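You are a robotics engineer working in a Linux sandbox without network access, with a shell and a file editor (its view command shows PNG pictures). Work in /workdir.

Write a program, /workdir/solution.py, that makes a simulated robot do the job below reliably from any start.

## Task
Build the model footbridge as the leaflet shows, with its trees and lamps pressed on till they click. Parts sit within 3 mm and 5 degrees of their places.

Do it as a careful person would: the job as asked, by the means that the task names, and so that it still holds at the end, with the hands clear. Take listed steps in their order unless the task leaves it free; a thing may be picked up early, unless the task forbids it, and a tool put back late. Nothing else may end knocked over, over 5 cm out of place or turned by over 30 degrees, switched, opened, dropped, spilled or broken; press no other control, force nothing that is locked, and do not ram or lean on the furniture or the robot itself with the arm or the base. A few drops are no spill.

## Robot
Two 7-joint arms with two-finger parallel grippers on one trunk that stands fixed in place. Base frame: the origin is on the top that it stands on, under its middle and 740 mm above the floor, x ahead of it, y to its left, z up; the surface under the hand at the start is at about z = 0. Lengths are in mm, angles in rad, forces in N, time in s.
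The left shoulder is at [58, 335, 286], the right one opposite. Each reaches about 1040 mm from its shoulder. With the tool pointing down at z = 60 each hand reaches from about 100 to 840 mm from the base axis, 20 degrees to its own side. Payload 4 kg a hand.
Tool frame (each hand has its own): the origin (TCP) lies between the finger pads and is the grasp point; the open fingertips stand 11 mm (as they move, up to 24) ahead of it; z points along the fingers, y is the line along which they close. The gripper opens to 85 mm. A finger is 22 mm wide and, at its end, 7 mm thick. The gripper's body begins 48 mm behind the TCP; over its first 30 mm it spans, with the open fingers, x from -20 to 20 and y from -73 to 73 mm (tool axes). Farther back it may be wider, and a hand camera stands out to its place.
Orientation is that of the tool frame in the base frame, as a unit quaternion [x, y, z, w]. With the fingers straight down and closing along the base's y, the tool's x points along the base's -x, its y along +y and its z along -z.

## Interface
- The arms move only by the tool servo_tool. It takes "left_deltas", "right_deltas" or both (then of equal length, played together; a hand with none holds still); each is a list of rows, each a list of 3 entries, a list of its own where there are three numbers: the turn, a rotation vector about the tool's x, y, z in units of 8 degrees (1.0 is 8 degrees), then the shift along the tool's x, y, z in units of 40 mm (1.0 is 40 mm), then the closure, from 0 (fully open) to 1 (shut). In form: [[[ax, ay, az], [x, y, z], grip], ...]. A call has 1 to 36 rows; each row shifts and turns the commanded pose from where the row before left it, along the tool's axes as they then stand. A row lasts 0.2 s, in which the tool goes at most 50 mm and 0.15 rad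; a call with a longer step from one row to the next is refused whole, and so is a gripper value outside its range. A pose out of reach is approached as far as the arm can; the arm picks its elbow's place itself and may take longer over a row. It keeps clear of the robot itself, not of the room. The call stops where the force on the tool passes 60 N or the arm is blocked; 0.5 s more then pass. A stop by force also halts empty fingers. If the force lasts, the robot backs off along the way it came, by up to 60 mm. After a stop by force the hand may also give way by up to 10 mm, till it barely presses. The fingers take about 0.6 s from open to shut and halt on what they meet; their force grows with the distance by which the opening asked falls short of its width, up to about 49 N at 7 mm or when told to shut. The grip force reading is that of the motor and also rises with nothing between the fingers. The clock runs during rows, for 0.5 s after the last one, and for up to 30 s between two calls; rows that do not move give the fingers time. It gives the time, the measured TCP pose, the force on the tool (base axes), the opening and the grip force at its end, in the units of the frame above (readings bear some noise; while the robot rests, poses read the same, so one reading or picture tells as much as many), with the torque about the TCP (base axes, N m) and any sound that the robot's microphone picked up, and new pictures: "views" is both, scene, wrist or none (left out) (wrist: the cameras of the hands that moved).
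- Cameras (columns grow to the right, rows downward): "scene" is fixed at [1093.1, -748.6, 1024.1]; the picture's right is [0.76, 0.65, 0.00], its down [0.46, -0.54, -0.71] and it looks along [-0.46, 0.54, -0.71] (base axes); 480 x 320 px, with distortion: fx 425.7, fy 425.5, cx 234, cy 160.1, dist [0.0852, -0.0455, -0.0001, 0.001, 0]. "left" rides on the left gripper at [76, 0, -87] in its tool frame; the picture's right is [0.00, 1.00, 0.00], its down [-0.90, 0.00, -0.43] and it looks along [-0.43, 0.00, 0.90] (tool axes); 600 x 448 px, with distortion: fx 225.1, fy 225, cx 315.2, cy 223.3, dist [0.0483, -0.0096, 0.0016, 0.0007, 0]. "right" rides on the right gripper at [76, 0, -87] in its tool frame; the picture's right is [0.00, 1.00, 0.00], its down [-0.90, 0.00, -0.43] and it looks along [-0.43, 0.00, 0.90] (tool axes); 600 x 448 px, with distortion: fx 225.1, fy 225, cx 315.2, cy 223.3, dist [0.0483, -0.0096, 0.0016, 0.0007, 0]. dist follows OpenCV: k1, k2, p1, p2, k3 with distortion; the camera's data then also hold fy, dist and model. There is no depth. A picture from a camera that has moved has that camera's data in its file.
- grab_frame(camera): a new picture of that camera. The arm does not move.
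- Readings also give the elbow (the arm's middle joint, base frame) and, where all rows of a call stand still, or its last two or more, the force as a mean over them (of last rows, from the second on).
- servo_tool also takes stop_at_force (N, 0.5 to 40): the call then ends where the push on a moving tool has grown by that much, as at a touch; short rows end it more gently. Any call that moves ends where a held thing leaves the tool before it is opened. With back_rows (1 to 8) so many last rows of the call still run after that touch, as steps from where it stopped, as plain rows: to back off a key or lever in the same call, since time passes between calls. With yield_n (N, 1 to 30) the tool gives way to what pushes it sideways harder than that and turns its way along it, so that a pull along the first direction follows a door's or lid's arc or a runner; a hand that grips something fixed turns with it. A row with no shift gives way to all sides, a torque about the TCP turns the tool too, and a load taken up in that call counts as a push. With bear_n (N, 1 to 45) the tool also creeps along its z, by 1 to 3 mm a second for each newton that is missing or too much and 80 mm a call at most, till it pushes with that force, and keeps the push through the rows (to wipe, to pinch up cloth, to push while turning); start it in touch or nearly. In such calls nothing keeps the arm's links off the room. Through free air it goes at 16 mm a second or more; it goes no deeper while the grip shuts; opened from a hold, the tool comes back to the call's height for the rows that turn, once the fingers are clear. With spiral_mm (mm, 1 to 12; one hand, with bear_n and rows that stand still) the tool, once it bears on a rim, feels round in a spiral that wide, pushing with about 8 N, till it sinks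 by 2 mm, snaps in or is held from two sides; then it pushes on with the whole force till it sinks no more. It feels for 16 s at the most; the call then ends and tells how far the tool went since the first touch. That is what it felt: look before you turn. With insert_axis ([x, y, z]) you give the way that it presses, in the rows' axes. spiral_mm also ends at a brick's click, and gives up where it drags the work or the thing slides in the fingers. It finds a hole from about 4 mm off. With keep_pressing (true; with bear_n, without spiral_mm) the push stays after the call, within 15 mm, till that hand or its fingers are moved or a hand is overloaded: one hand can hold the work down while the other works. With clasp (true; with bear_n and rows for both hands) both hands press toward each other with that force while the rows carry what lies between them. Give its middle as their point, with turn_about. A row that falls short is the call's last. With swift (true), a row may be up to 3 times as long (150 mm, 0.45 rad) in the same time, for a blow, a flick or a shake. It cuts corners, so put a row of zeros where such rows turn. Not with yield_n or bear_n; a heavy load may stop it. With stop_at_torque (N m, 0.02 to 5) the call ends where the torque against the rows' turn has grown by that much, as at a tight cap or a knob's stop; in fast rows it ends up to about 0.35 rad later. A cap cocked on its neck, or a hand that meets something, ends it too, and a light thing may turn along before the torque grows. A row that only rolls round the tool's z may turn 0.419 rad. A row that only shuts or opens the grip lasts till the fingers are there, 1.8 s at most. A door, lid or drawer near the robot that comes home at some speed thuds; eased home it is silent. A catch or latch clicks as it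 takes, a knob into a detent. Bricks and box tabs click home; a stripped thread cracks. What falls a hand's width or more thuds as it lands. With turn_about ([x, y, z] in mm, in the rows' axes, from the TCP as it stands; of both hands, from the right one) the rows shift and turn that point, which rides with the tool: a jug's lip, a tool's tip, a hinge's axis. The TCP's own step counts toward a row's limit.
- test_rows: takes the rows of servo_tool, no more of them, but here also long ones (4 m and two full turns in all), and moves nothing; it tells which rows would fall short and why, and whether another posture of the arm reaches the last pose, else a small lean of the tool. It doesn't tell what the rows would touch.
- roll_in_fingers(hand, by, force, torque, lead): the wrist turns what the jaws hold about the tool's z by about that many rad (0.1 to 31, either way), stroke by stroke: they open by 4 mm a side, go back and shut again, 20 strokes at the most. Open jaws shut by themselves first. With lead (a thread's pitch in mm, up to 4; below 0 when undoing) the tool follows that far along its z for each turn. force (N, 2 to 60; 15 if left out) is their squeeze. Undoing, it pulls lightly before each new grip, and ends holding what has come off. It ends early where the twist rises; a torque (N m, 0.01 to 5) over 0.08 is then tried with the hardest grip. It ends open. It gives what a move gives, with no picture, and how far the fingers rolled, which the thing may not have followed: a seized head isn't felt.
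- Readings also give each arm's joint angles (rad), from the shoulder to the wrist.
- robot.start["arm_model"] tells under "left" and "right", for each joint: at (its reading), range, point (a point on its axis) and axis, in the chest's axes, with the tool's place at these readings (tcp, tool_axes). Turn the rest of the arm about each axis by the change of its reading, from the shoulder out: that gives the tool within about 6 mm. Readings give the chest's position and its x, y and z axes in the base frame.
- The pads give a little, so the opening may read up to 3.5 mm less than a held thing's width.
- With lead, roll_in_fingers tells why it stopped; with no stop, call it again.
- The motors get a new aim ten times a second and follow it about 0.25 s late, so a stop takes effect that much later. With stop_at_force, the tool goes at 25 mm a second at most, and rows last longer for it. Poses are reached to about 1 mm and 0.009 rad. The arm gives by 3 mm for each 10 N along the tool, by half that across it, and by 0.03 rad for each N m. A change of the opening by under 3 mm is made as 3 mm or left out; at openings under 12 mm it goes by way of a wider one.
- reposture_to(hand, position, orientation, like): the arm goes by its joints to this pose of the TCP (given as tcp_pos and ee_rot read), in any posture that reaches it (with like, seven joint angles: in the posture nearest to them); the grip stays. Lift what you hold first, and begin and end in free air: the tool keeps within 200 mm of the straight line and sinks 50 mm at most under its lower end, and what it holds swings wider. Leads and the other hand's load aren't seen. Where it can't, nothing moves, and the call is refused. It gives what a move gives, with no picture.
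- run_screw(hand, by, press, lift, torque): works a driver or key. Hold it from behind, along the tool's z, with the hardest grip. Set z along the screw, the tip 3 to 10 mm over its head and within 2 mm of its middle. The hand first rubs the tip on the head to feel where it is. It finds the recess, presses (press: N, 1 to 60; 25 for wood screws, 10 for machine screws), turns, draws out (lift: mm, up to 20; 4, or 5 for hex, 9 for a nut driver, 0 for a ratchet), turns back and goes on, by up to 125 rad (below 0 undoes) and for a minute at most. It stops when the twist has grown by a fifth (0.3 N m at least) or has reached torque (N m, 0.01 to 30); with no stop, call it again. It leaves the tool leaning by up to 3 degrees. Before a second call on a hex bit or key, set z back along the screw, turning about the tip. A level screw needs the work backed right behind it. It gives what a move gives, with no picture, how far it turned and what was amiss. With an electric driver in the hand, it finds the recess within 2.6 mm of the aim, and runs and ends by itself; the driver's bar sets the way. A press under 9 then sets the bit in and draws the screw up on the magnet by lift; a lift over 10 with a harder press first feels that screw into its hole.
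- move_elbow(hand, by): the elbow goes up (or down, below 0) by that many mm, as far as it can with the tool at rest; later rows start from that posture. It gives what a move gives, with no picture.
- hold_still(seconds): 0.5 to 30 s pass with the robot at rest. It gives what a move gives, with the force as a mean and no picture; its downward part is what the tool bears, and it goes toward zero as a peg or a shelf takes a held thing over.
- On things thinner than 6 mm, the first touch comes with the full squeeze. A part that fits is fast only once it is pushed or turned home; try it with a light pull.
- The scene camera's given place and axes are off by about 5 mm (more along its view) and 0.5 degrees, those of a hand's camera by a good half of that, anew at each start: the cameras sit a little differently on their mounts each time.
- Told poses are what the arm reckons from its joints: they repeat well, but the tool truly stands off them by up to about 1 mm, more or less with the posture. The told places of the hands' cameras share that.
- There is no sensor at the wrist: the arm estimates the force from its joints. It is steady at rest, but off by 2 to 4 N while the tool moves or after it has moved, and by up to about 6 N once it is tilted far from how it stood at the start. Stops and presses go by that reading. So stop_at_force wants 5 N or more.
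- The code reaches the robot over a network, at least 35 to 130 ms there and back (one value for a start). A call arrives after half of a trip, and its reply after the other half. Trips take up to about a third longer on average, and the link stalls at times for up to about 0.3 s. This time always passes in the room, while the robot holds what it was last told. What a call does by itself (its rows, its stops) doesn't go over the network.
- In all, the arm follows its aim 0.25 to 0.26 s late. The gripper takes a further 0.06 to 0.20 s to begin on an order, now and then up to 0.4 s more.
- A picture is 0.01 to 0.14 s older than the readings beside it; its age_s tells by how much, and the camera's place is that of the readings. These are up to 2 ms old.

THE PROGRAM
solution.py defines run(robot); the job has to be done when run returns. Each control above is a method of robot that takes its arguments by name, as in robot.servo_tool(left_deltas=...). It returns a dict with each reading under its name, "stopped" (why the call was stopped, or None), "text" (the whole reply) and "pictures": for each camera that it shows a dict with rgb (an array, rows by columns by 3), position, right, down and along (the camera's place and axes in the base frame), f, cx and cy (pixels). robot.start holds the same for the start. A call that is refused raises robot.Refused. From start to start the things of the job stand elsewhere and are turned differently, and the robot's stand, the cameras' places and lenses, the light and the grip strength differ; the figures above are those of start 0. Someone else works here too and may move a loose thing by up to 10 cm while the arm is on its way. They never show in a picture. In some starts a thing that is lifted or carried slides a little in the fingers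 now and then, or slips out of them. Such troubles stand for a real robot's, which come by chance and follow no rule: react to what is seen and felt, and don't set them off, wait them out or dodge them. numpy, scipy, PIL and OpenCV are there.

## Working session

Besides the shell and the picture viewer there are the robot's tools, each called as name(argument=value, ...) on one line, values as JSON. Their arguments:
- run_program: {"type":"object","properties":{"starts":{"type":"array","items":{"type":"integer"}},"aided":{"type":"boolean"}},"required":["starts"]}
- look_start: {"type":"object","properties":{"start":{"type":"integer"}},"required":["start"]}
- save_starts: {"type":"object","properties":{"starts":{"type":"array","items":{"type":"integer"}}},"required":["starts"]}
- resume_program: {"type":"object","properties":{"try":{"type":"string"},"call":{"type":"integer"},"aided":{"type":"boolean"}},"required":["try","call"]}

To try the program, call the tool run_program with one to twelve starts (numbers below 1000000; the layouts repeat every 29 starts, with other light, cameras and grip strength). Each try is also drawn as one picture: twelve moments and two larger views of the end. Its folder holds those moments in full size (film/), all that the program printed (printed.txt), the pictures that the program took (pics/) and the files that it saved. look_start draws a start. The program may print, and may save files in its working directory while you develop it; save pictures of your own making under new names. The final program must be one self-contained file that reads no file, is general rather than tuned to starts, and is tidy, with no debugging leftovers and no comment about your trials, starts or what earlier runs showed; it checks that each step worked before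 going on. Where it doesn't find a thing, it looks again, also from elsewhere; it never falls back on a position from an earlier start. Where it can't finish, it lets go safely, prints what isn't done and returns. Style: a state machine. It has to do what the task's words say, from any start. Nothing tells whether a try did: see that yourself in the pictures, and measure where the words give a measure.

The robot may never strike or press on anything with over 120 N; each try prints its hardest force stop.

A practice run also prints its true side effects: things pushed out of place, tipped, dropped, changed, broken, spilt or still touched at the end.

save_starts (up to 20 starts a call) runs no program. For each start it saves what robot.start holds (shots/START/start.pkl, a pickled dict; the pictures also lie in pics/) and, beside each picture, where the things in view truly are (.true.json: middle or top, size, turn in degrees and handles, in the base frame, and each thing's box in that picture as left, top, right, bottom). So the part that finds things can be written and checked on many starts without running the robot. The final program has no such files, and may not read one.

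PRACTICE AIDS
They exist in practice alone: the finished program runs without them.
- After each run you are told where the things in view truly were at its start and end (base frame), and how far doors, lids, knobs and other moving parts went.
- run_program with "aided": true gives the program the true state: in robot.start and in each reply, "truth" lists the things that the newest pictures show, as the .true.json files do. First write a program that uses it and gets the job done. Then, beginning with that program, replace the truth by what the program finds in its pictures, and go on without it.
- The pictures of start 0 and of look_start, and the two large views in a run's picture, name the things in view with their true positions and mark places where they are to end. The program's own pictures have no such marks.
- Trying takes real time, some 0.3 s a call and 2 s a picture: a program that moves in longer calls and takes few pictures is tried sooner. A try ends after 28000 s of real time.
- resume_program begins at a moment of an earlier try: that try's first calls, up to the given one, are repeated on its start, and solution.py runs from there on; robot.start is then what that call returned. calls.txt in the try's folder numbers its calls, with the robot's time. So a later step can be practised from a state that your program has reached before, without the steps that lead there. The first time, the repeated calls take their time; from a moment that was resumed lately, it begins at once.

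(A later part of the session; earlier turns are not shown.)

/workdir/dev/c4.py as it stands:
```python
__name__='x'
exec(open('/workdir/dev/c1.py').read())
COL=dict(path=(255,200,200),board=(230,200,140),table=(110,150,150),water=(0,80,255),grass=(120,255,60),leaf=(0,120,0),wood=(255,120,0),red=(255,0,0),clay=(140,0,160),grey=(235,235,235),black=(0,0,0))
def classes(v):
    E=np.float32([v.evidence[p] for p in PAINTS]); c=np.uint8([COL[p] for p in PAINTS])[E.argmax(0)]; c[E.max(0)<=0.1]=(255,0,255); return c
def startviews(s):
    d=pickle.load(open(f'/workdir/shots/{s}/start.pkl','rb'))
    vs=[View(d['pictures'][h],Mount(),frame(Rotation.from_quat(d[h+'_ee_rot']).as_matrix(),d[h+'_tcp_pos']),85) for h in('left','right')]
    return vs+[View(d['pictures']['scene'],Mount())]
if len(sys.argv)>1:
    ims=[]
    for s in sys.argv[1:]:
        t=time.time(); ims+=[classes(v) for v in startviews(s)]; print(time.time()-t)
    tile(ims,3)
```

```bash
cd /workdir && cat src/g_job.py dev/hooks.py dev/r1.py dev/r2.py dev/p1.py dev/s3.py dev/s5.py dev/meas.py; ls runs runs/007_start0 | head -60
```

```text
# ---------------------------------------------------------------- the job

# Stops of a hand's tour over its half of the bench: along the baseboard, away from the robot, height, camera side.
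TOUR = ((40, 10, 120, 180), (330, -10, 175, 180), (430, 50, 175, -90), (310, 50, 175, -90), (200, 50, 175, -90),
        (60, 0, 120, -90), (70, 0, 120, 0), (150, -20, 175, 0), (340, 130, 175, 0))


class State(Enum):
    LOCATE = auto()
    SURVEY = auto()
    CHOOSE = auto()
    APPROACH = auto()
    GRASP = auto()
    CARRY = auto()
    ALIGN = auto()
    SEAT = auto()
    PRESS = auto()
    RELEASE = auto()
    CHECK = auto()
    SEARCH = auto()
    FINISH = auto()
    DONE = auto()


class Builder:
    """The state machine. Each state is a method that does its work and gives the next state."""

    def __init__(self, robot):
        self.robot, self.world = robot, World()
        self.arms = [Arm(robot, hand) for hand in ("right", "left")]
        self.planner = Planner(self.world, self.arms)
        self.transfer = None
        self.tries = 0
        self.setbacks = 0

    def run(self):
        state = State.LOCATE
        while state is not State.DONE:
            state = getattr(self, state.name.lower())()

    # -------------------------------------------- helpers

    def setback(self, reason, state):
        print("setback:", reason)
        self.setbacks += 1
        return state if self.setbacks < 6 else State.FINISH

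    def park(self, arm):
        if apart(arm.tool, arm.home)[0] > 20:
            path = self.planner.route(arm, arm.home)
            if path:
                arm.move(path, OPEN)
            if np.abs(arm.joints - arm.home_joints).max() > 0.35:
                arm.take_home_posture()

    def travel(self, arm, end, opening=None, transfer=None):
        """Brings a hand to a pose over everything that is in the way, with the other hand parked."""
        for other in self.arms:
            if other is not arm:
                self.park(other)
        path = self.planner.route(arm, end, transfer)
        return bool(path) and arm.move(path, opening, rest=3)

    def look_at(self, arm, point, side, distance):
        """A list of the view of a point, which is empty if the hand can't get there."""
        pose = self.planner.viewpoint(arm, point, side, distance)
        return [arm.view()] if pose is not None and self.travel(arm, pose, OPEN) else []

    def tour(self, arm):
        bench = facing_robot(self.world.baseboard)
        return [view for along, away, distance, side in TOUR
                for view in self.look_at(arm, carry(bench, (along * arm.side, -away, 0)),
                                         heading(-bench[:3, 1]) + side * arm.side, distance)]

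    # -------------------------------------------- states

    def locate(self):
        pictures = self.robot.start["pictures"]
        views = [arm.view(pictures[arm.hand]) for arm in self.arms] + [View(pictures["scene"], Mount())]
        self.world.baseboard = find_flat(BASEBOARD, views, self.world.random, GROUND - 14)
        for arm in self.arms[::-1]:
            arm.take_home_posture()
        return State.SURVEY

    def survey(self):
        world, views = self.world, []
        for arm in self.arms:
            seen = self.tour(arm)
            world.calibrate(seen)
            views += seen
        world.find_bench(views)
        world.find_missing(views)
        return State.CHOOSE

    def choose(self):
        places = self.world.open_places()
        if not places:
            return State.FINISH
        self.transfer = self.planner.next_transfer(places)
        return State.APPROACH if self.transfer else self.setback("no plan", State.FINISH)

    def approach(self):
        world, job = self.world, self.transfer
        arm, part = job.arm, job.part
        tool = part.pose @ inverse(job.held)
        if not self.travel(arm, tool @ shift(0, 0, -job.grasp.standoff), max(job.opening, 60)):
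            return self.setback("could not reach the " + part.kind.name, State.CHOOSE)
        views, before = [arm.view()], part.pose
        part.pose = settle(part.kind, views, part.pose, world.LEVELS, world.screens(part))
        if edge_support(views, part.kind.shape, part.pose, world.screens(part))[0] < 0.35:
            part.pose = before
            world.forget(part)
            return self.setback("the " + part.kind.name + " isn't where it was", State.SEARCH)
        return State.GRASP

    def grasp(self):
        job = self.transfer
        arm, part = job.arm, job.part
        tool = part.pose @ inverse(job.held)
        arm.steer(tool @ shift(0, 0, -job.grasp.standoff), job.opening, 0.6)
        if arm.feel(tool[:3, 3] - arm.tool[:3, 3], 8, 4):
            arm.move(sweep(arm.tool, arm.tool @ shift(0, 0, -job.grasp.standoff)))
            self.world.forget(part)
            return self.setback("the fingers met something", State.SEARCH)
        arm.steer(tool, within=0.5)
        job.held = inverse(arm.tool) @ part.pose
        arm.move([], job.grasp.width + 3.5, rest=1)
        arm.move([], 0, rest=3)
        if abs(arm.width - job.grasp.width) > 4.5:
            arm.move([], job.opening, rest=1)
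            arm.move(sweep(arm.tool, arm.tool @ shift(0, 0, -job.grasp.standoff)))
            self.world.forget(part)
            return self.setback("missed the " + part.kind.name, State.SEARCH)
        arm.move(sweep(arm.tool, shift(0, 0, 21) @ arm.tool, step=7))
        self.tries = 0
        return State.CARRY

    def carry(self):
        job = self.transfer
        hover = shift(0, 0, job.depth + 14) @ job.goal(self.world) @ inverse(job.held)
        arrived = self.travel(job.arm, hover, transfer=job)
        if job.arm.width < job.grasp.width - 4.5:
            self.world.forget(job.part)
            return self.setback("the " + job.part.kind.name + " slipped out", State.SEARCH)
        if not arrived:
            return self.setback("the way was blocked", State.CARRY)
        return State.ALIGN

    def align(self):
        world, job = self.world, self.transfer
        arm, part = job.arm, job.part
        for _ in range(3):
            view = arm.view()
            job.held, support = measure_hold(view, part.kind, job.held)
            part.pose = arm.tool @ job.held
            if job.place:
                world.track_baseboard([view])
                for holder in dict(job.place.holds):
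                    world.refit(holder.part, [view], np.array([0.4, 0.4, 0.6]), np.array([0.6, 0.6, 0.3]))
            hover = shift(0, 0, job.depth + 3) @ job.goal(world)
            distance, angle = apart(part.pose, hover)
            arm.steer(hover @ inverse(job.held))
            if distance < 0.8 and angle < 0.8:
                break
        return State.SEAT

    def seat(self):
        job = self.transfer
        arm, goal = job.arm, job.goal(self.world)
        arm.feel(-(job.depth + 9) * Z, 7, 1.5)
        left = (arm.tool @ job.held - goal)[2, 3]
        if job.place and 1.8 < left < job.depth - 2.5 and not job.place.needs_click:
            arm.feel(-(left + 8) * Z, 18, 1.0)
            left = (arm.tool @ job.held - goal)[2, 3]
        if job.place and job.place.needs_click and left < job.depth - 2.5:
            return State.PRESS
        if left < 1.8 or not job.place:
            return State.RELEASE
        self.tries += 1
        arm.steer(shift(0, 0, job.depth + 5) @ goal @ inverse(job.held), within=1)
        return self.setback("the " + job.part.kind.name + " stood on a rim", State.ALIGN)

    def press(self):
        arm = self.transfer.arm
        for force in (15, 25, 40):
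            arm.feel(-20 * Z, force, 1.0)
            if "click" in arm.reply["text"]:
                break
        return State.RELEASE

    def release(self):
        job = self.transfer
        arm = job.arm
        job.part.pose = arm.tool @ job.held
        arm.move([], job.release, rest=3)
        arm.move(sweep(arm.tool, arm.tool @ shift(0, 0, -job.grasp.standoff), step=12))
        arm.move([], max(job.release, 60), rest=3)
        return State.CHECK

    def check(self):
        world, job = self.world, self.transfer
        part, views = job.part, [job.arm.view()]
        if job.place:
            world.track_baseboard(views)
            part.pose = job.goal(world)
        support, _ = world.refit(part, views, 2, 1.5)
        if support < 0.35:
            world.forget(part)
            return self.setback("the " + part.kind.name + " didn't stay", State.SEARCH)
        if job.place and world.sits_in(part, job.place):
            world.build_in(part, job.place)
        return State.CHOOSE

    def search(self):
        world = self.world
        point = self.transfer.part.middle * [1, 1, 0] + BOARD_TOP * Z
        arm = min(self.arms, key=lambda arm: np.linalg.norm(arm.chain.shoulder - point))
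        world.find_missing([view for side in (180, 90, 0, -90) for view in self.look_at(arm, point, side, 150)])
        return State.CHOOSE

    def finish(self):
        for arm in self.arms:
            if arm.opening == 0:
                arm.feel(-250 * Z, 7, 4)
                arm.move([], arm.width + 10, rest=3)
            self.park(arm)
        undone = [place.kind.name for place in self.world.places if place.part is None]
        print("Not in place: " + ", ".join(undone) if undone else "The footbridge is built.")
        return State.DONE


def run(robot):
    Builder(robot).run()


# ---- development hooks
import pickle, time, traceback
np.set_printoptions(precision=2, suppress=True, linewidth=200)
LOG=open('log.txt','w'); SNAPS=[]; B=[None]; CUR=['']; CALLS=[0]
def log(*a): print(*a,file=LOG,flush=True)
def pshow(T): return '%s r%s'%(T[:3,3],np.degrees(rotvec(T)))
def eshow(T): return '%s e%s'%(T[:3,3].round(1),np.degrees(Rotation.from_matrix(T[:3,:3]).as_euler('xyz')).round(1))
def wsnap():
    b=B[0]; w=b.world; j=b.transfer
    return dict(baseboard=w.baseboard,board=w.board,leaflet=w.leaflet,extent=w.extent,
        parts=[(p.kind.name,p.pose,w.places.index(p.place) if p.place else None) for p in w.parts],
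        job=j and dict(kind=j.part.kind.name,index=w.parts.index(j.part) if j.part in w.parts else None,held=j.held,planned=j.grasp.held,width=j.grasp.width,place=w.places.index(j.place) if j.place else None,end=j.end,hand=j.arm.hand),
        mounts={a.hand:(a.mount.error,a.mount.board_hue) for a in b.arms},arms={a.hand:(a.tool,a.joints,a.width) for a in b.arms})
def wrap(owner,name,after):
    old=owner[name] if isinstance(owner,dict) else getattr(owner,name)
    def new(*a,**k):
        r=old(*a,**k); after(r,*a,**k); return r
    if isinstance(owner,dict): owner[name]=new
    else: setattr(owner,name,new)
def on_view(v,arm,picture=None):
    n=len(SNAPS); cv2.imwrite('v%03d.png'%n,np.ascontiguousarray(v.rgb[:,:,::-1]))
    pic=dict(right=v.told[:3,0],down=v.told[:3,1],along=v.told[:3,2],position=v.told[:3,3],f=v.focal[0],fy=v.focal[1],cx=v.centre[0],cy=v.centre[1],dist=v.dist)
    SNAPS.append(dict(pic=pic,hand=arm.hand,tool=arm.tool,width=arm.width,state=CUR[0],world=wsnap())); v.number=n
    log('  view',n,arm.hand)
wrap(Arm,'view',on_view)
def on_read(r,arm,reply):
    if B[0] is None: return
    CALLS[0]+=1; j=B[0].transfer; extra=''
    if j and CUR[0] in('align','seat','press','release') and j.arm is arm:
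        try:
            g=j.goal(B[0].world); p=arm.tool@j.held; extra=' off %s %.2f'%(B[0].world.baseboard[:3,:3].T@(p-g)[:3,3],apart(p,g)[1])
        except Exception: pass
    odd={k:v for k,v in reply.items() if not k.startswith(('left','right','chest')) and k not in('t','text','stopped','pictures','arm_model')}
    log('  t%.1f %s tcp%s w%.1f g%.0f F%s%s %s %s'%(reply['t'],arm.hand[0],arm.tool[:3,3].round(1),arm.width,reply[arm.hand+'_gripper_force'],np.round(reply[arm.hand+'_ft_force'],0),extra,reply.get('stopped') or '',odd or ''))
    known=('t:','left_','right_','chest')
    rest=[l for l in reply.get('text','').split('\n') if l.strip() and not l.startswith(known)]
    if rest: log('     text:',' | '.join(rest)[:400])
wrap(Arm,'read',on_read)
wrap(globals(),'measure_hold',lambda r,view,kind,held,*a,**k: log('  hold: from planned',pshow(r[0]@inverse(B[0].transfer.grasp.held)),'change',pshow(r[0]@inverse(held)),'support %.2f'%r[1]))
wrap(World,'track_baseboard',lambda r,w,views: log('  baseboard',r,eshow(w.baseboard),'support %.2f %d'%edge_support(views,BASEBOARD.shape,w.baseboard,w.screens())))
wrap(World,'refit',lambda r,w,part,*a,**k: log('  refit',part.kind.name,eshow(inverse(w.baseboard)@part.pose),'support %.2f %d'%r))
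wrap(World,'calibrate',lambda r,w,views: log('  calibrate',r,len(views),pshow(views[0].mount.error),eshow(w.baseboard)))
wrap(World,'find_missing',lambda r,w,views,*a,**k: log('\n'.join('  part %s %s %s %s'%(p.kind.name,p.middle.round(1),eshow(p.pose).split(' e')[1],'%.2f c%.2f'%(p.seen.support,p.seen.colour) if hasattr(p,'seen') else '') for p in w.parts if not p.place)))
def on_plan(j,pl,places):
    if j:
        tool=j.part.pose@inverse(j.held); end=j.goal(pl.world)@inverse(j.held)
        log('  plan',j.part.kind.name,j.part.middle.round(),j.arm.hand,'place',pl.world.places.index(j.place) if j.place else eshow(j.end),'cost %.0f width %d open %.0f/%.0f lean %.0f/%.0f cam %.0f/%.0f'%(j.cost,j.grasp.width,j.opening,j.release,lean(tool),lean(end),attitude(tool)[1],attitude(end)[1]),'tcp in part',inverse(j.held)[:3,3])
wrap(Planner,'next_transfer',on_plan)
wrap(Planner,'route',lambda r,pl,arm,end,*a,**k: r is None and log('  NO ROUTE',arm.hand,eshow(end),arm.joints))
def staged(name):
    old=getattr(Builder,name)
    def new(self):
        CUR[0]=name; t=time.process_time(); log(name.upper()); r=old(self)
        if time.process_time()-t>3: log('  cpu %.0f s'%(time.process_time()-t))
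        return r
    setattr(Builder,name,new)
for s_ in State:
    if s_ is not State.DONE: staged(s_.name.lower())
wrap(Builder,'setback',lambda r,b,reason,*a,**k: log('  SETBACK',reason))
def run(robot):
    b=Builder(robot); B[0]=b
    try: b.run()
    except Exception: traceback.print_exc(file=LOG); print(traceback.format_exc()[-900:])
    finally:
        pickle.dump(dict(snaps=SNAPS,end=wsnap(),start={k:v for k,v in robot.start.items() if k!='pictures'}),open('snaps.pkl','wb')); LOG.flush()
        print('views',len(SNAPS),'calls',CALLS[0],'cpu %.0f'%time.process_time())
import sys; A2=sys.argv[1:]; sys.argv=sys.argv[:1]
exec(open('/workdir/dev/meas.py').read())
KIND={k.name:k for k in (PIER,DECK,STAIR,TRUSS,BEAM,TREE,LAMP)}
class Run:
    def __init__(s,d):
        s.d=d if '/' in d else glob.glob('/workdir/runs/'+d+'*')[0]; D=pickle.load(open(s.d+'/snaps.pkl','rb')); s.snaps=D['snaps']; s.end=D['end']; s.start=D['start']
    def mounts(s,ws):
        M={}
        for h,(e,hue) in ws['mounts'].items(): M[h]=Mount(); M[h].error=e.copy(); M[h].board_hue=hue
        return M
    def view(s,n,M=None):
        e=s.snaps[n]; M=M or s.mounts(s.end); pic=dict(e['pic']); pic['rgb']=cv2.imread(s.d+'/v%03d.png'%n)[:,:,::-1].copy()
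        v=View(pic,M[e['hand']],e['tool'],e['width']); v.name='%d %s'%(n,e['state']); v.hand=e['hand']; v.state=e['state']; v.job=e['world']['job']; return v
    def world(s,n=None):
        ws=s.end if n is None or n>=len(s.snaps) else s.snaps[n]['world']; w=World(); w.baseboard,w.board,w.leaflet,w.extent=ws['baseboard'],ws['board'],ws['leaflet'],ws['extent']
        for k,p,pl in ws['parts']:
            w.parts.append(Part(KIND[k],p))
            if pl is not None: w.parts[-1].place=w.places[pl]; w.places[pl].part=w.parts[-1]
        return w
def eshow(T): return '%s e%s'%(T[:3,3].round(2),np.degrees(Rotation.from_matrix(T[:3,:3]).as_euler('xyz')).round(2))
def pshow(T): return '%s r%s'%(T[:3,3].round(2),np.degrees(rotvec(T)).round(2))
exec(open('/workdir/dev/r1.py').read())
# r2.py run size n n n ... : the held (or target) part and the parts near it, as known after each view
r=Run(A2[0]); size=int(A2[1]); ims=[]
for a in A2[2:]:
    n=int(a.rstrip('f')); v=r.view(n); w=r.world(n+1); j=v.job; j2=(r.snaps[n+1]['world'] if n+1<len(r.snaps) else r.end)['job']
    if a.endswith('f') or not j:
        ims.append(overlay(v,[(p.kind.shape,p.pose) for p in w.parts]+[(BASEBOARD.shape,w.baseboard)],size,box=(300,224,300))); continue
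    k=KIND[j['kind']]
    pose=v.tool@j2['held'] if v.state=='align' else (r.world(n).parts[j['index']].pose if v.state=='approach' or j['index']>=len(w.parts) else w.parts[j['index']].pose)
    u=visible_edges(v,k.shape,pose)[1]
    if len(u)==0: u=np.array([[0,0],[600,448]])
    c=(u.min(0)+u.max(0))/2; rad=(u.max(0)-u.min(0)).max()/2+18
    others=[(p.kind.shape,p.pose) for i,p in enumerate(w.parts) if i!=j['index']]+[(BASEBOARD.shape,w.baseboard)]
    im=overlay(v,[(k.shape,pose)],size,box=(*c,rad),gain=1.1)
    sc=size/(2*rad)
    for s,T in others:
        for p in (visible_edges(v,s,T,[(k.shape,pose)])[1]-c)*sc+size/2:
            if abs(p).max()<5000: cv2.circle(im,tuple(np.round(p*16).astype(int)),12,(255,0,255),-1,cv2.LINE_AA,4)
    ims.append(im)
tile(ims,min(len(ims),1800//size))
exec(open('/workdir/dev/s4.py').read())
class FakeRobot:
    def __init__(s,n): s.start=pickle.load(open('/workdir/shots/%d/start.pkl'%n,'rb'))
for d in A2:
    s=int(d.split('start')[1]); w=World(); w.baseboard,w.board,w.leaflet,w.extent,parts=pickle.load(open(d+'/world.pkl','rb'))
    w.parts=[Part(KIND[n],p) for n,p in parts]
    arms=[Arm(FakeRobot(s),h) for h in('right','left')]
    for a in arms:
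        a.home_joints=a.chain.solve(a.home_joints,a.home) if 0 else a.home_joints; a.tool=a.home; a.joints=a.chain.solve(a.home_joints,a.home)
    print(s,arms[0].joints,arms[1].joints); pl=Planner(w,arms)
    for n in range(25):
        places=w.open_places()
        if not places: break
        t0=time.time(); j=pl.next_transfer(places)
        if not j: print('  NO PLAN',places[0].kind.name,[(p.middle.round(),angle_between(p.pose[:3,2],Z)) for p in w.loose(places[0].kind)]); break
        tool=j.part.pose@inverse(j.held); end=j.goal(w)@inverse(j.held)
        print('  %.1fs'%(time.time()-t0),j.part.kind.name,j.part.middle.round(),j.arm.hand,w.places.index(j.place) if j.place else j.end[:3,3].round(),'cost %.0f width %d open %.0f/%.0f lean %.0f/%.0f cam %.0f/%.0f'%(j.cost,j.grasp.width,j.opening,j.release,lean(tool),lean(end),attitude(tool)[1],attitude(end)[1]),inverse(j.held)[:3,3])
        j.part.pose=j.goal(w)
        if j.place: w.build_in(j.part,j.place)
import sys; A2=sys.argv[1:]; sys.argv=sys.argv[:1]
exec(open('/workdir/dev/s1.py').read())
def world_of(d):
    vs,M=survey(d); w=World(); w.baseboard=find_flat(BASEBOARD,vs,w.random,14)
    for h in('right','left'): w.calibrate([v for v in vs if v.hand==h])
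    w.find_bench(vs); return w,vs
for d in A2:
    s=int(d.split('start')[1]); T=truths(s); t0=time.time(); w,vs=world_of(d); w.find_missing(vs[2:])
    line='%2d %.0fs bd%s lf%s%d '%(s,time.time()-t0,w.board[:2,3].round().astype(int),(w.leaflet@shift(-96,0,0))[:2,3].round().astype(int),round(heading(w.leaflet[:3,0])))
    for n,k in NAME.items():
        line+='|'+n[:3]
        for p in w.loose(k):
            t=truth_near(T,n,p.middle); e=np.linalg.norm(p.middle-t['centre']); te=abs(angle_between(p.pose[:3,2],Z)-t['tilt'])
            if n=='beam': te=min(te,abs(180-te))
            line+=' %.2f'%p.seen.support+(' BAD(%.0f,%.0f,c%.2f)'%(e,te,p.seen.colour) if e>3 or te>3 else '')
        line+=' MISS'*w.missing(k)
    print(line); pickle.dump((w.baseboard,w.board,w.leaflet,w.extent,[(p.kind.name,p.pose) for p in w.parts]),open(d+'/world.pkl','wb'))
exec(open('/workdir/dev/s4.py').read())
# re-find one kind with the rest of the world as saved
n=A2[0]; k=NAME[n]
for d in A2[1:]:
    s=int(d.split('start')[1]); T=truths(s); w,vs=world_of(d); t0=time.time()
    w.parts=[p for p in w.parts if p.kind is not k]; w.find_missing(vs[2:])
    line='%2d %.0fs'%(s,time.time()-t0)
    for p in w.loose(k):
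        t=truth_near(T,n,p.middle); e=np.linalg.norm(p.middle-t['centre']); te=abs(angle_between(p.pose[:3,2],Z)-t['tilt'])
        if n=='beam': te=min(te,abs(180-te-2*t['tilt']))
        line+=' %.2f/c%.2f'%(p.seen.support,p.seen.colour)+(' BAD(%.0f,%.0f)'%(e,te) if e>3 or te>3 else '')
    print(line+' MISS'*w.missing(k))
    pickle.dump((w.baseboard,w.board,w.leaflet,w.extent,[(p.kind.name,p.pose) for p in w.parts]),open(d+'/world.pkl','wb'))
import sys,pickle,glob,time
for f in sorted(glob.glob('/workdir/src/*.py')): exec(compile(open(f).read(),f,'exec'))
np.set_printoptions(precision=2, suppress=True, linewidth=160)
MOUNT={'left':Mount(),'right':Mount()}
def V(f,hand):
    d=pickle.load(open(f,'rb')); L=d['last']
    tool=frame(Rotation.from_quat(L[hand+'_ee_rot']).as_matrix(),L[hand+'_tcp_pos'])
    v=View(d['pic'],MOUNT[hand],tool,L[hand+'_width']); v.name=f.split('/')[-1][:-4]; v.hand=hand; v.last=L
    return v
def ortho(s,T,x0,x1,y0,y1,res):
    xs=np.arange(x0,x1,res);ys=np.arange(y1,y0,-res); gx,gy=np.meshgrid(xs,ys)
    u,ok=s.project(carry(T,np.c_[gx.ravel(),gy.ravel(),0*gx.ravel()])); u[~ok]=-100; u=u.reshape(*gx.shape,2).astype(np.float32)
    return cv2.remap(np.ascontiguousarray(s.rgb),u[...,0],u[...,1],cv2.INTER_CUBIC)
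def grid(im,x0,x1,y0,y1,res,step=10):
    im=im.copy(); o=im.copy()
    for x in np.arange(np.ceil(x0/step)*step,x1,step):
        c=int(round((x-x0)/res)); cv2.line(o,(c,0),(c,im.shape[0]),(0,255,255),1); cv2.putText(im,'%d'%x,(c+2,12),0,0.4,(255,0,255),1);cv2.putText(o,'%d'%x,(c+2,12),0,0.4,(255,0,255),1)
    for y in np.arange(np.ceil(y0/step)*step,y1,step):
        r=int(round((y1-y)/res)); cv2.line(o,(0,r),(im.shape[1],r),(0,255,255),1); cv2.putText(im,'%d'%y,(2,r-2),0,0.4,(255,0,255),1);cv2.putText(o,'%d'%y,(2,r-2),0,0.4,(255,0,255),1)
    return cv2.addWeighted(im,0.65,o,0.35,0)
def og(v,T,x0,x1,y0,y1,res,step=10,gain=1): return grid(np.clip(ortho(v,T,x0,x1,y0,y1,res)*float(gain),0,255).astype(np.uint8),x0,x1,y0,y1,res,step)
def load(run,names,hand): return [V(f'/workdir/runs/{run}/{n}.pkl',hand) for n in names.split()]
def tile(ims,cols,out='/workdir/pics/a.png'):
    h=max(i.shape[0] for i in ims);w=max(i.shape[1] for i in ims); rows=(len(ims)+cols-1)//cols
    W=np.zeros((rows*h,cols*w,3),np.uint8)
    for k,i in enumerate(ims): W[k//cols*h:k//cols*h+i.shape[0],k%cols*w:k%cols*w+i.shape[1]]=i
    cv2.imwrite(out,W[:,:,::-1])
def overlay(v,items,size=470,others=(),pad=8,box=None,gain=1):
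    us=[visible_edges(v,s,T,others)[1] for s,T in items]; al=np.vstack(us)
    if box is None:
        if len(al)==0: return np.zeros((size,size,3),np.uint8)
        c=(al.min(0)+al.max(0))/2; r=(al.max(0)-al.min(0)).max()/2+pad
    else: c,r=np.array(box[:2]),box[2]
    sc=size/(2*r); M=np.array([[sc,0,size/2-sc*c[0]],[0,sc,size/2-sc*c[1]]])
    im=cv2.warpAffine(np.clip(v.rgb*float(gain),0,255).astype(np.uint8),M,(size,size),flags=cv2.INTER_CUBIC)
    for k,u in enumerate(us):
        for p in u@M[:,:2].T+M[:,2]: cv2.circle(im,tuple(np.round(p*16).astype(int)),14,[(0,255,255),(255,0,255),(255,255,0),(255,255,255)][k%4],-1,cv2.LINE_AA,4)
    cv2.putText(im,getattr(v,'name',''),(3,14),0,0.5,(255,0,255),1)
    return im
def show(T): 
    return '%s rot %s'%(T[:3,3],np.degrees(Rotation.from_matrix(T[:3,:3]).as_euler('xyz')))
runs:
003_start0
004_start0
005_start0
005_start11
005_start17
006_start1
006_start10
006_start18
006_start20
006_start22
006_start23
006_start24
006_start25
006_start26
006_start8
007_start0
008_start1

runs/007_start0:
calls.txt
film
film.png
log.txt
pics
printed.txt
snaps.pkl
solution.py
v000.png
v001.png
v002.png
v003.png
v004.png
v005.png
v006.png
v007.png
v008.png
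v009.png
v010.png
v011.png
v012.png
v013.png
v014.png
v015.png
v016.png
v017.png
v018.png
v019.png
v020.png
v021.png
v022.png
v023.png
v024.png
v025.png
v026.png
v027.png
v028.png
v029.png
v030.png
v031.png
```

View /workdir/start0/pics/000_scene.png

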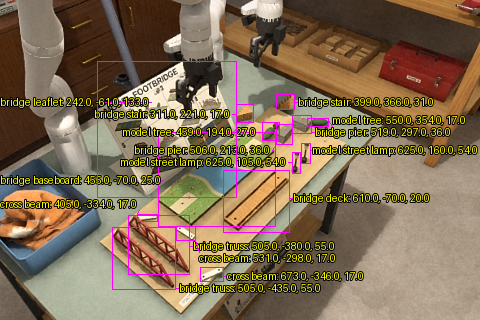

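View /workdir/runs/007_start0/film.png

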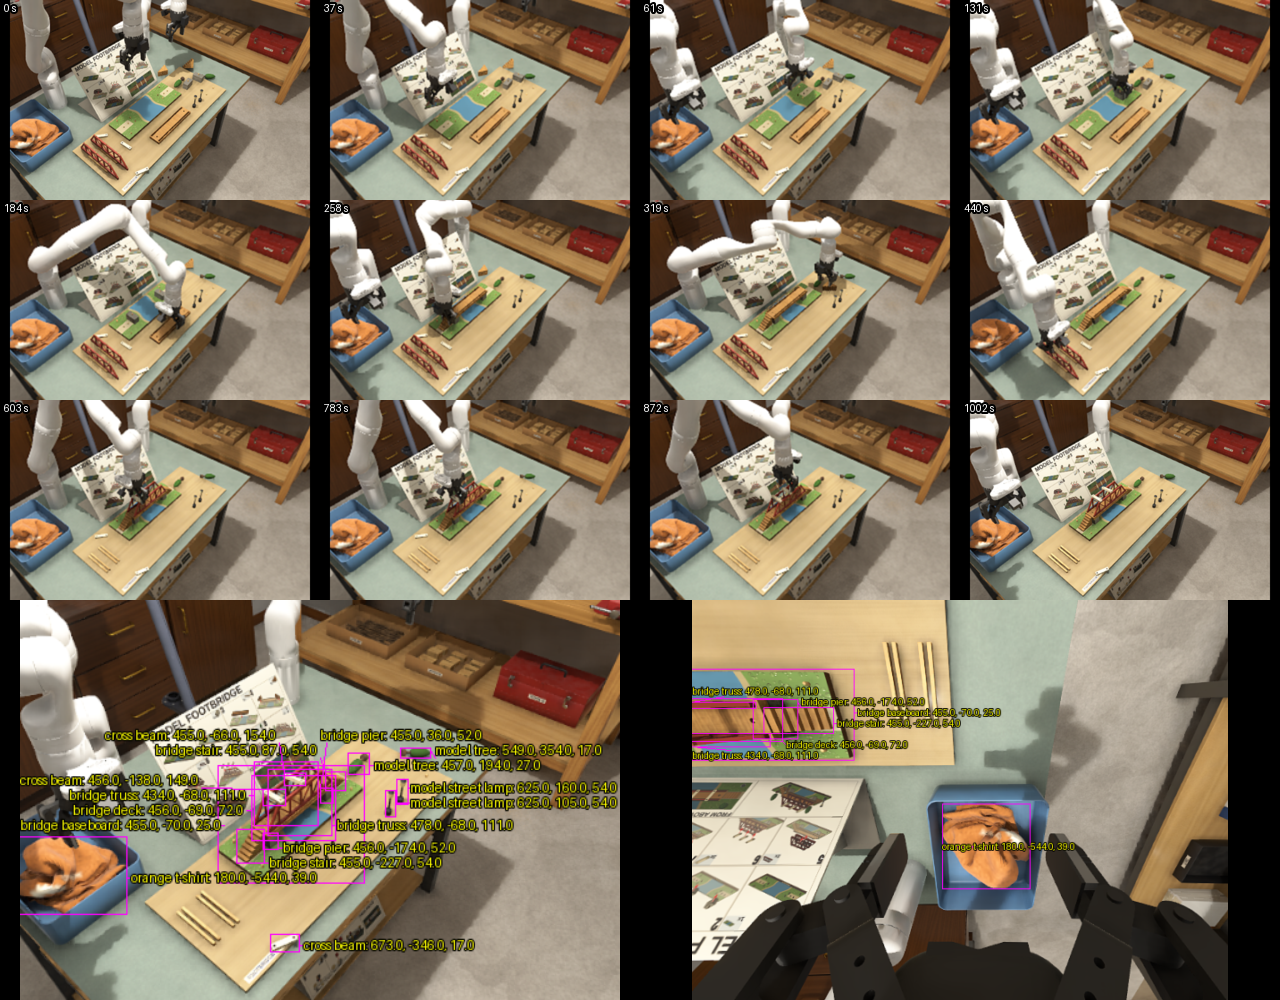

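```bash
cd /workdir && grep -v "text:" runs/007_start0/log.txt | sed -n '78,175p' | cut -c1-190; cat runs/007_start0/printed.txt | head; ls pics | head -30; cat dev/s1.py dev/s4.py dev/c1.py
```

```text
ALIGN
  view 20 left
  hold: from planned [-1.34  1.5   0.42] r[0.17 0.06 0.06] change [-0.4   1.34  0.89] r[0.15 0.38 0.06] support 0.61
  baseboard True [455.8 -69.7  28.1] e[ 0.   0.1 89.9] support 0.75 861
  t118.4 l tcp[454.6  37.   74. ] w58.1 g49 F[-1. -2. -1.] off [ 0.21  0.01 13.23] 0.22  
  t119.6 l tcp[454.3  36.6  73.7] w58.1 g49 F[-1. -1. -0.] off [-0.05  0.07 12.93] 0.29  
  t120.8 l tcp[454.4  36.7  73.5] w58.1 g49 F[-0. -0. -1.] off [-0.13  0.15 12.73] 0.52  
  t122.0 l tcp[454.2  36.6  74.2] w58.1 g48 F[ 0. -1. -1.] off [-0.01  0.22 13.43] 0.26  
  view 21 left
  hold: from planned [-1.74  1.7   0.31] r[ 0.08  0.14 -0.03] change [-0.41  0.2  -0.11] r[-0.09  0.09 -0.09] support 0.62
  baseboard True [455.8 -69.7  28.3] e[ 0.1  0.1 89.9] support 0.74 846
  t123.3 l tcp[455.1  37.3  73.9] w58.1 g48 F[ 1. -1. -1.] off [ 0.17 -0.73 12.93] 0.11  
  t124.5 l tcp[454.3  36.7  73.7] w58.1 g48 F[ 1. -1. -1.] off [-0.44  0.07 12.72] 0.11  
  t125.7 l tcp[453.9  37.4  74.6] w58.1 g48 F[ 0. -1. -1.] off [ 0.26  0.47 13.62] 0.11  
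  t126.9 l tcp[453.9  37.4  73.3] w58.1 g49 F[ 0. -1. -2.] off [ 0.26  0.47 12.32] 0.11  
SEAT
  t129.9 l tcp[454.5  36.9  60.3] w58.1 g49 F[-0. -0. -0.] off [-0.21 -0.14 -0.68] 0.11 stopped in row 12 (left hand): the force on the tool changed by as much as was asked; the commanded po
RELEASE
  t131.3 l tcp[454.6  36.9  60.3] w66.7 g0 F[-0. -0. -1.] off [-0.21 -0.24 -0.68] 0.11  
  t132.8 l tcp[454.4  36.5 113.7] w66.7 g0 F[ 0. -0.  0.] off [-0.69  0.01 52.72] 0.11  
  t134.0 l tcp[454.4  37.  113.2] w66.7 g0 F[ 0. -0.  0.] off [-0.19  0.01 52.22] 0.11  
CHECK
  view 22 left
  baseboard True [455.9 -69.7  28.1] e[ 0.   0.1 89.9] support 0.76 1059
  refit pier [105.4   0.3   0. ] e[ -0.2  -0.6 180. ] support 0.59 525
CHOOSE
  plan pier [507. 213.  36.] left place 1 cost 26 width 58 open 76/66 lean 0/0 cam 6/-90 tcp in part [ 0.    0.   32.57]
APPROACH
  t138.2 l tcp[507.3 213.   98.5] w75.6 g0 F[ 0. -0. -0.]  
  view 23 left
GRASP
  t139.5 l tcp[507.4 213.2  97.3] w75.6 g0 F[ 1.  0. -0.]  
  t140.7 l tcp[506.8 212.3  98.3] w75.6 g0 F[ 0. -0. -1.]  
  t141.8 l tcp[506.9 212.   97.3] w75.6 g0 F[ 0. -1. -2.]  
  t143.0 l tcp[507.3 212.9  97.4] w75.6 g0 F[ 0. -0. -2.]  
  t146.4 l tcp[507.3 212.7  44.5] w75.6 g0 F[ 0. -0. -0.]  
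  t147.6 l tcp[507.4 212.8  44.4] w75.6 g0 F[ 0.  0. -0.]  
  t148.8 l tcp[507.3 212.9  44.5] w75.6 g0 F[1. 0. 0.]  
  t150.0 l tcp[506.3 212.3  44.4] w75.6 g0 F[1. 0. 0.]  
  t151.2 l tcp[507.4 212.9  44.3] w75.6 g0 F[ 1.  1. -2.]  
  t152.3 l tcp[507.2 213.1  45.3] w61.6 g0 F[ 0.  0. -2.]  
  t153.7 l tcp[507.5 213.1  45.5] w58.1 g48 F[0. 0. 1.]  
  t154.9 l tcp[506.9 212.8  65.5] w58.1 g49 F[ 0. -1. -1.]  
CARRY
  t159.3 l tcp[ 457.2 -175.5   85.3] w58.1 g49 F[ 0. -1. -1.]  
ALIGN
  view 24 left
  hold: from planned [-1.09 -0.38  0.71] r[-0.37 -0.21  0.07] change [-0.76 -0.62  0.98] r[-0.02 -0.19 -0.17] support 0.65
  baseboard True [455.6 -70.1  28.1] e[-0.1 -0.  90. ] support 0.77 858
  t160.6 l tcp[ 455.1 -176.3   74.5] w58.1 g49 F[ 0. -1. -2.] off [-0.03  0.06 13.17] 0.12  
  view 25 left
  hold: from planned [-1.35 -0.77  0.92] r[-0.25 -0.16  0.15] change [-0.26 -0.39  0.21] r[0.12 0.05 0.08] support 0.67
  baseboard True [455.8 -70.1  28.1] e[-0.1 -0.  90. ] support 0.74 843
  t162.0 l tcp[ 455.1 -176.3   74.5] w58.1 g48 F[ 0. -1. -2.] off [ 0.11 -0.21 12.9 ] 0.13  
SEAT
  t165.0 l tcp[ 454.4 -176.1   61.9] w58.1 g48 F[ 0. -1.  0.] off [0.31 0.6  0.3 ] 0.19 stopped in row 12 (left hand): the force on the tool changed by as much as was asked; the commanded po
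RELEASE
  t166.6 l tcp[ 454.5 -176.2   61.8] w66.7 g0 F[ 0. -1. -0.] off [0.21 0.5  0.2 ] 0.19  
  t168.1 l tcp[ 454.2 -175.7  114.3] w66.7 g0 F[ 1. -0. -1.] off [ 0.72  0.65 52.71] 0.13  
  t169.3 l tcp[ 454.6 -175.3  114.2] w66.7 g0 F[ 1.  0. -1.] off [ 1.12  0.35 52.6 ] 0.19  
CHECK
  view 26 left
  baseboard True [456.2 -70.   28.2] e[-0.1 -0.1 90. ] support 0.74 1089
  refit pier [-105.3    0.5   -0.2] e[ 0.2  1.1 -0.2] support 0.59 526
CHOOSE
  plan deck [611. -70.  20.] right place 2 cost 20 width 58 open 76/66 lean 0/0 cam -90/-90 tcp in part [ 0.    0.   22.07]
APPROACH
  t174.3 l tcp[402.9 513.9 330.6] w85.3 g0 F[ 1. -1. -0.]  
  t178.3 r tcp[610.9 -69.9  64.6] w75.9 g0 F[-1. -0.  0.]  
  view 27 right
GRASP
  t180.4 r tcp[609.6 -69.7  64.6] w76.4 g0 F[-0. -1.  0.]  
  t182.6 r tcp[609.4 -69.7  33.8] w75.9 g0 F[-1. -1.  1.]  
  t183.8 r tcp[610.1 -70.   33.8] w76.4 g0 F[-1. -0.  1.]  
  t184.9 r tcp[609.9 -70.   34.9] w76.4 g0 F[-0.  0.  0.]  
  t186.1 r tcp[610.1 -70.2  33.8] w75.9 g0 F[-0.  0. -1.]  
  t187.1 r tcp[610.1 -70.1  33.8] w61.3 g0 F[-0.  1. -1.]  
  t188.5 r tcp[610.2 -69.9  34.5] w56.7 g48 F[-3. -0.  3.]  
  t189.7 r tcp[610.5 -69.9  55. ] w56.7 g48 F[-1.  0. -2.]  
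CARRY
  t192.3 r tcp[455.8 -70.7 112. ] w56.7 g48 F[-1. -1.  0.]  
ALIGN
  view 28 right
  hold: from planned [0.17 0.43 0.5 ] r[-0.04 -0.67 -0.03] change [0.56 0.3  0.77] r[ 0.04 -0.58  0.14] support 0.61
  baseboard True [455.  -69.8  28. ] e[-0.2 -0.1 90. ] support 0.81 636
  refit pier [105.4   0.3   0. ] e[ 0.2  0.6 -0. ] support 0.00 0
  refit pier [-105.3    0.5   -0.2] e[ 0.2  1.1 -0.2] support 0.00 0
  t193.6 r tcp[455.6 -69.1 102.1] w56.7 g48 F[-1. -1.  1.] off [-0.05 -0.66 15.49] 0.21  
  t194.8 r tcp[455.1 -68.2 101.6] w56.7 g48 F[-1. -0.  0.] off [ 0.85 -0.16 14.99] 0.21  
  t196.0 r tcp[454.9 -69.2 101.3] w56.7 g48 F[-0. -0. -1.] off [-0.31  0.07 14.69] 0.21  
  t197.2 r tcp[454.9 -69.2 101.3] w56.7 g48 F[ 0. -0. -1.] off [-0.31  0.07 14.69] 0.21  
  view 29 right
  hold: from planned [0.31 0.38 0.99] r[-0.03 -0.53 -0.02] change [ 0.14 -0.05  0.49] r[0.01 0.14 0.01] support 0.62
  baseboard True [455.  -69.7  27.7] e[-0.  0. 90.] support 0.82 510
  refit pier [105.4   0.3   0. ] e[ 0.2  0.6 -0. ] support 0.00 0
  refit pier [-105.3    0.5   -0.2] e[ 0.2  1.1 -0.2] support 0.00 0
  t198.5 r tcp[454.8 -68.5 102.2] w56.7 g48 F[-2. -0. -0.] off [ 0.12  0.17 15.43] 0.25  
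  t199.7 r tcp[454.8 -68.6 102.1] w56.7 g48 F[-2. -0. -0.] off [ 0.02  0.17 15.33] 0.25  
setback: the stair stood on a rim
setback: the cross beam stood on a rim
setback: the cross beam isn't where it was
setback: the cross beam stood on a rim
setback: the cross beam stood on a rim
setback: the cross beam stood on a rim
Not in place: cross beam, cross beam, tree, tree, lamp, lamp
views 124 calls 586 cpu 57
a.png
b.png
m1.png
import sys; ARGS=sys.argv[1:]; sys.argv=sys.argv[:1]
exec(open('/workdir/dev/c4.py').read())
def survey(d):
    M={'left':Mount(),'right':Mount()}; vs=[]
    for i,e in enumerate(pickle.load(open(d+'/survey.pkl','rb'))):
        v=View(e['pic'],M[e['hand']],e['tool'],e['width']); v.hand=e['hand']; v.name='%s%d'%(v.hand[0],i); vs.append(v)
    return vs,M
NAME={'pier':PIER,'deck':DECK,'stair':STAIR,'truss':TRUSS,'beam':BEAM,'tree':TREE,'lamp':LAMP}
def truth_near(T,name,p):
    c=[t for t in T if name in t['name'].replace('street','')]; t=min(c,key=lambda t:np.linalg.norm(np.array(t['centre'])-p)); return t
if __name__=='x' and ARGS:
  for d in ARGS:
    s=int(d.split('start')[1]); T=truths(s); vs,M=survey(d); rng=np.random.default_rng(0); t0=time.time()
    B=find_flat(BASEBOARD,vs,rng,14)
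    for h in('right','left'):
        own=[v for v in vs if v.hand==h]
        res=[]
        for tw in BASEBOARD.twins if h=='right' else [np.eye(4)]:
            M[h].error=np.eye(4)
            P=fit(own,BASEBOARD.shape,B@tw,level_prior(BASEBOARD,B@tw),(10,6,4,3,2,2),calibrate=True); res.append((edge_support(own,BASEBOARD.shape,P)[0],P,M[h].error))
        sup,B,M[h].error=max(res,key=lambda r:r[0])
    U=B if B[:2,1]@B[:2,3]<0 else B@turn(Z,180)
    BD=find_flat(BOARD,vs,rng,0,U@shift(0,-70,0)); BD=fit(vs,BOARD.shape,BD,level_prior(BOARD,BD),(8,5,3,2))
    LF=find_flat(LEAFLET,vs,rng,0,BD@shift(0,190,0)@turn(Z,-90)); LF=fit(vs,LEAFLET.shape,LF,level_prior(LEAFLET,LF),(8,5,3,2))
    ext=table_extent(vs,BD); print('==',s,'board',BD[:2,3].round(),round(heading(BD[:3,0])),'leaflet',(LF@shift(-96,0,0))[:2,3].round(),round(heading(LF[:3,0])),np.round(ext),'%.1fs'%(time.time()-t0))
    known=[(LEAFLET.shape,LF)]; vs=vs[2:]
    blanks=[v.outside(BD@shift(0,0,-12),*ext)|v.covered(known) for v in vs]
    for name,n in (('deck',1),('truss',2),('pier',2),('stair',2),('tree',2),('beam',3),('lamp',2)):
        k=NAME[name]
        line=name
        for i in range(n+1):
            R=find_part(k,vs,rng,[0,12,12,12],known,blanks)
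            if not R: line+=' none'; continue
            R.sort(key=lambda r:-np.sqrt(max(r[1],0))*r[3]**2); P=R[0][0]; m=carry(P,k.shape.middle); t=truth_near(T,name,m); r=R[0]
            e=np.linalg.norm(m-t['centre']); te=abs(angle_between(P[:3,2],Z)-t['tilt'])
            line+=' | %s%.2f %.2f s%.2f'%('X ' if i==n else '',r[1],r[1]/max(r[2],1e-9),r[3])+(' g%.0f'%r[5] if r[5]<-1 else '')+(' BAD %.0f %.0f'%(e,te) if i<n and (e>2.5 or te>2.5) else '')
            if i<n: known.append((k.shape,P)); blanks=[b|v.covered(known[-1:],2) for b,v in zip(blanks,vs)]
        print(line,flush=True)
    print('%.0fs'%(time.time()-t0))
    A=[v for v in vs]
    tile([overlay(v,known[1:],450,box=(300,224,300)) for v in vs][:16],4)
import sys; A2=sys.argv[1:]; sys.argv=sys.argv[:1]
exec(open('/workdir/dev/s1.py').read())
KIND={k.name:k for k in NAME.values()}
def world_of(d):
    vs,M=survey(d); w=World(); w.baseboard,w.board,w.leaflet,w.extent,parts=pickle.load(open(d+'/world.pkl','rb'))
    for h in('right','left'): w.calibrate([v for v in vs if v.hand==h])
    w.parts=[Part(KIND[n],p) for n,p in parts]
    return w,vs
exec(open('/workdir/dev/meas.py').read())
import json
def truths(s):
    out={}
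    for f in glob.glob(f'/workdir/shots/{s}/pics/*.true.json'):
        for t in json.load(open(f))['things']: out[(t['name'],tuple(t['centre']))]=t
    return list(out.values())
STARTS=sorted(int(p.split('/')[-1]) for p in glob.glob('/workdir/shots/*'))
def feat(c):
    c=np.log(c+8.0); return np.stack([c[...,0]-c[...,1],c[...,2]-c[...,1],c.mean(-1)],-1)
if __name__=='__main__':
  rng=np.random.default_rng(0)
  for s in STARTS:
    d=pickle.load(open(f'/workdir/shots/{s}/start.pkl','rb')); T=truths(s)
    b=[t for t in T if 'baseb' in t['name']][0]; B=shift(*b['centre'][:2],28)@turn(Z,b['yaw'])
    tr=[t for t in T if 'truss' in t['name']]; c=np.mean([t['centre'] for t in tr],0); yaw=(tr[0]['yaw']-90)%180
    BD=shift(c[0],c[1],12)@turn(Z,yaw)@shift(337.5,-20,0)
    line='%2d'%s
    for cam in ('right','left','scene'):
        v=View(d['pictures'][cam],Mount())
        def col(T,x0,x1,y0,y1):
            p,ok=v.project(carry(T,np.c_[rng.uniform(x0,x1,400),rng.uniform(y0,y1,400),np.zeros(400)]))
            return np.median(feat(sample(v.rgb.astype(np.float32),p[ok])),0) if ok.sum()>30 else np.full(3,np.nan)
        bd=col(BD,-250,380,-40,150) if cam=='left' else col(BD,-280,300,-55,-5)
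        line+=' | %s bd %s'%(cam[0],bd)
        if cam=='right': line+=' water %s grass %s table %s'%(col(B,-40,40,-60,60)-bd,col(B,80,115,-60,60)-bd,col(BD@shift(0,0,-12),-250,250,165,185)-bd)
    print(line)
```

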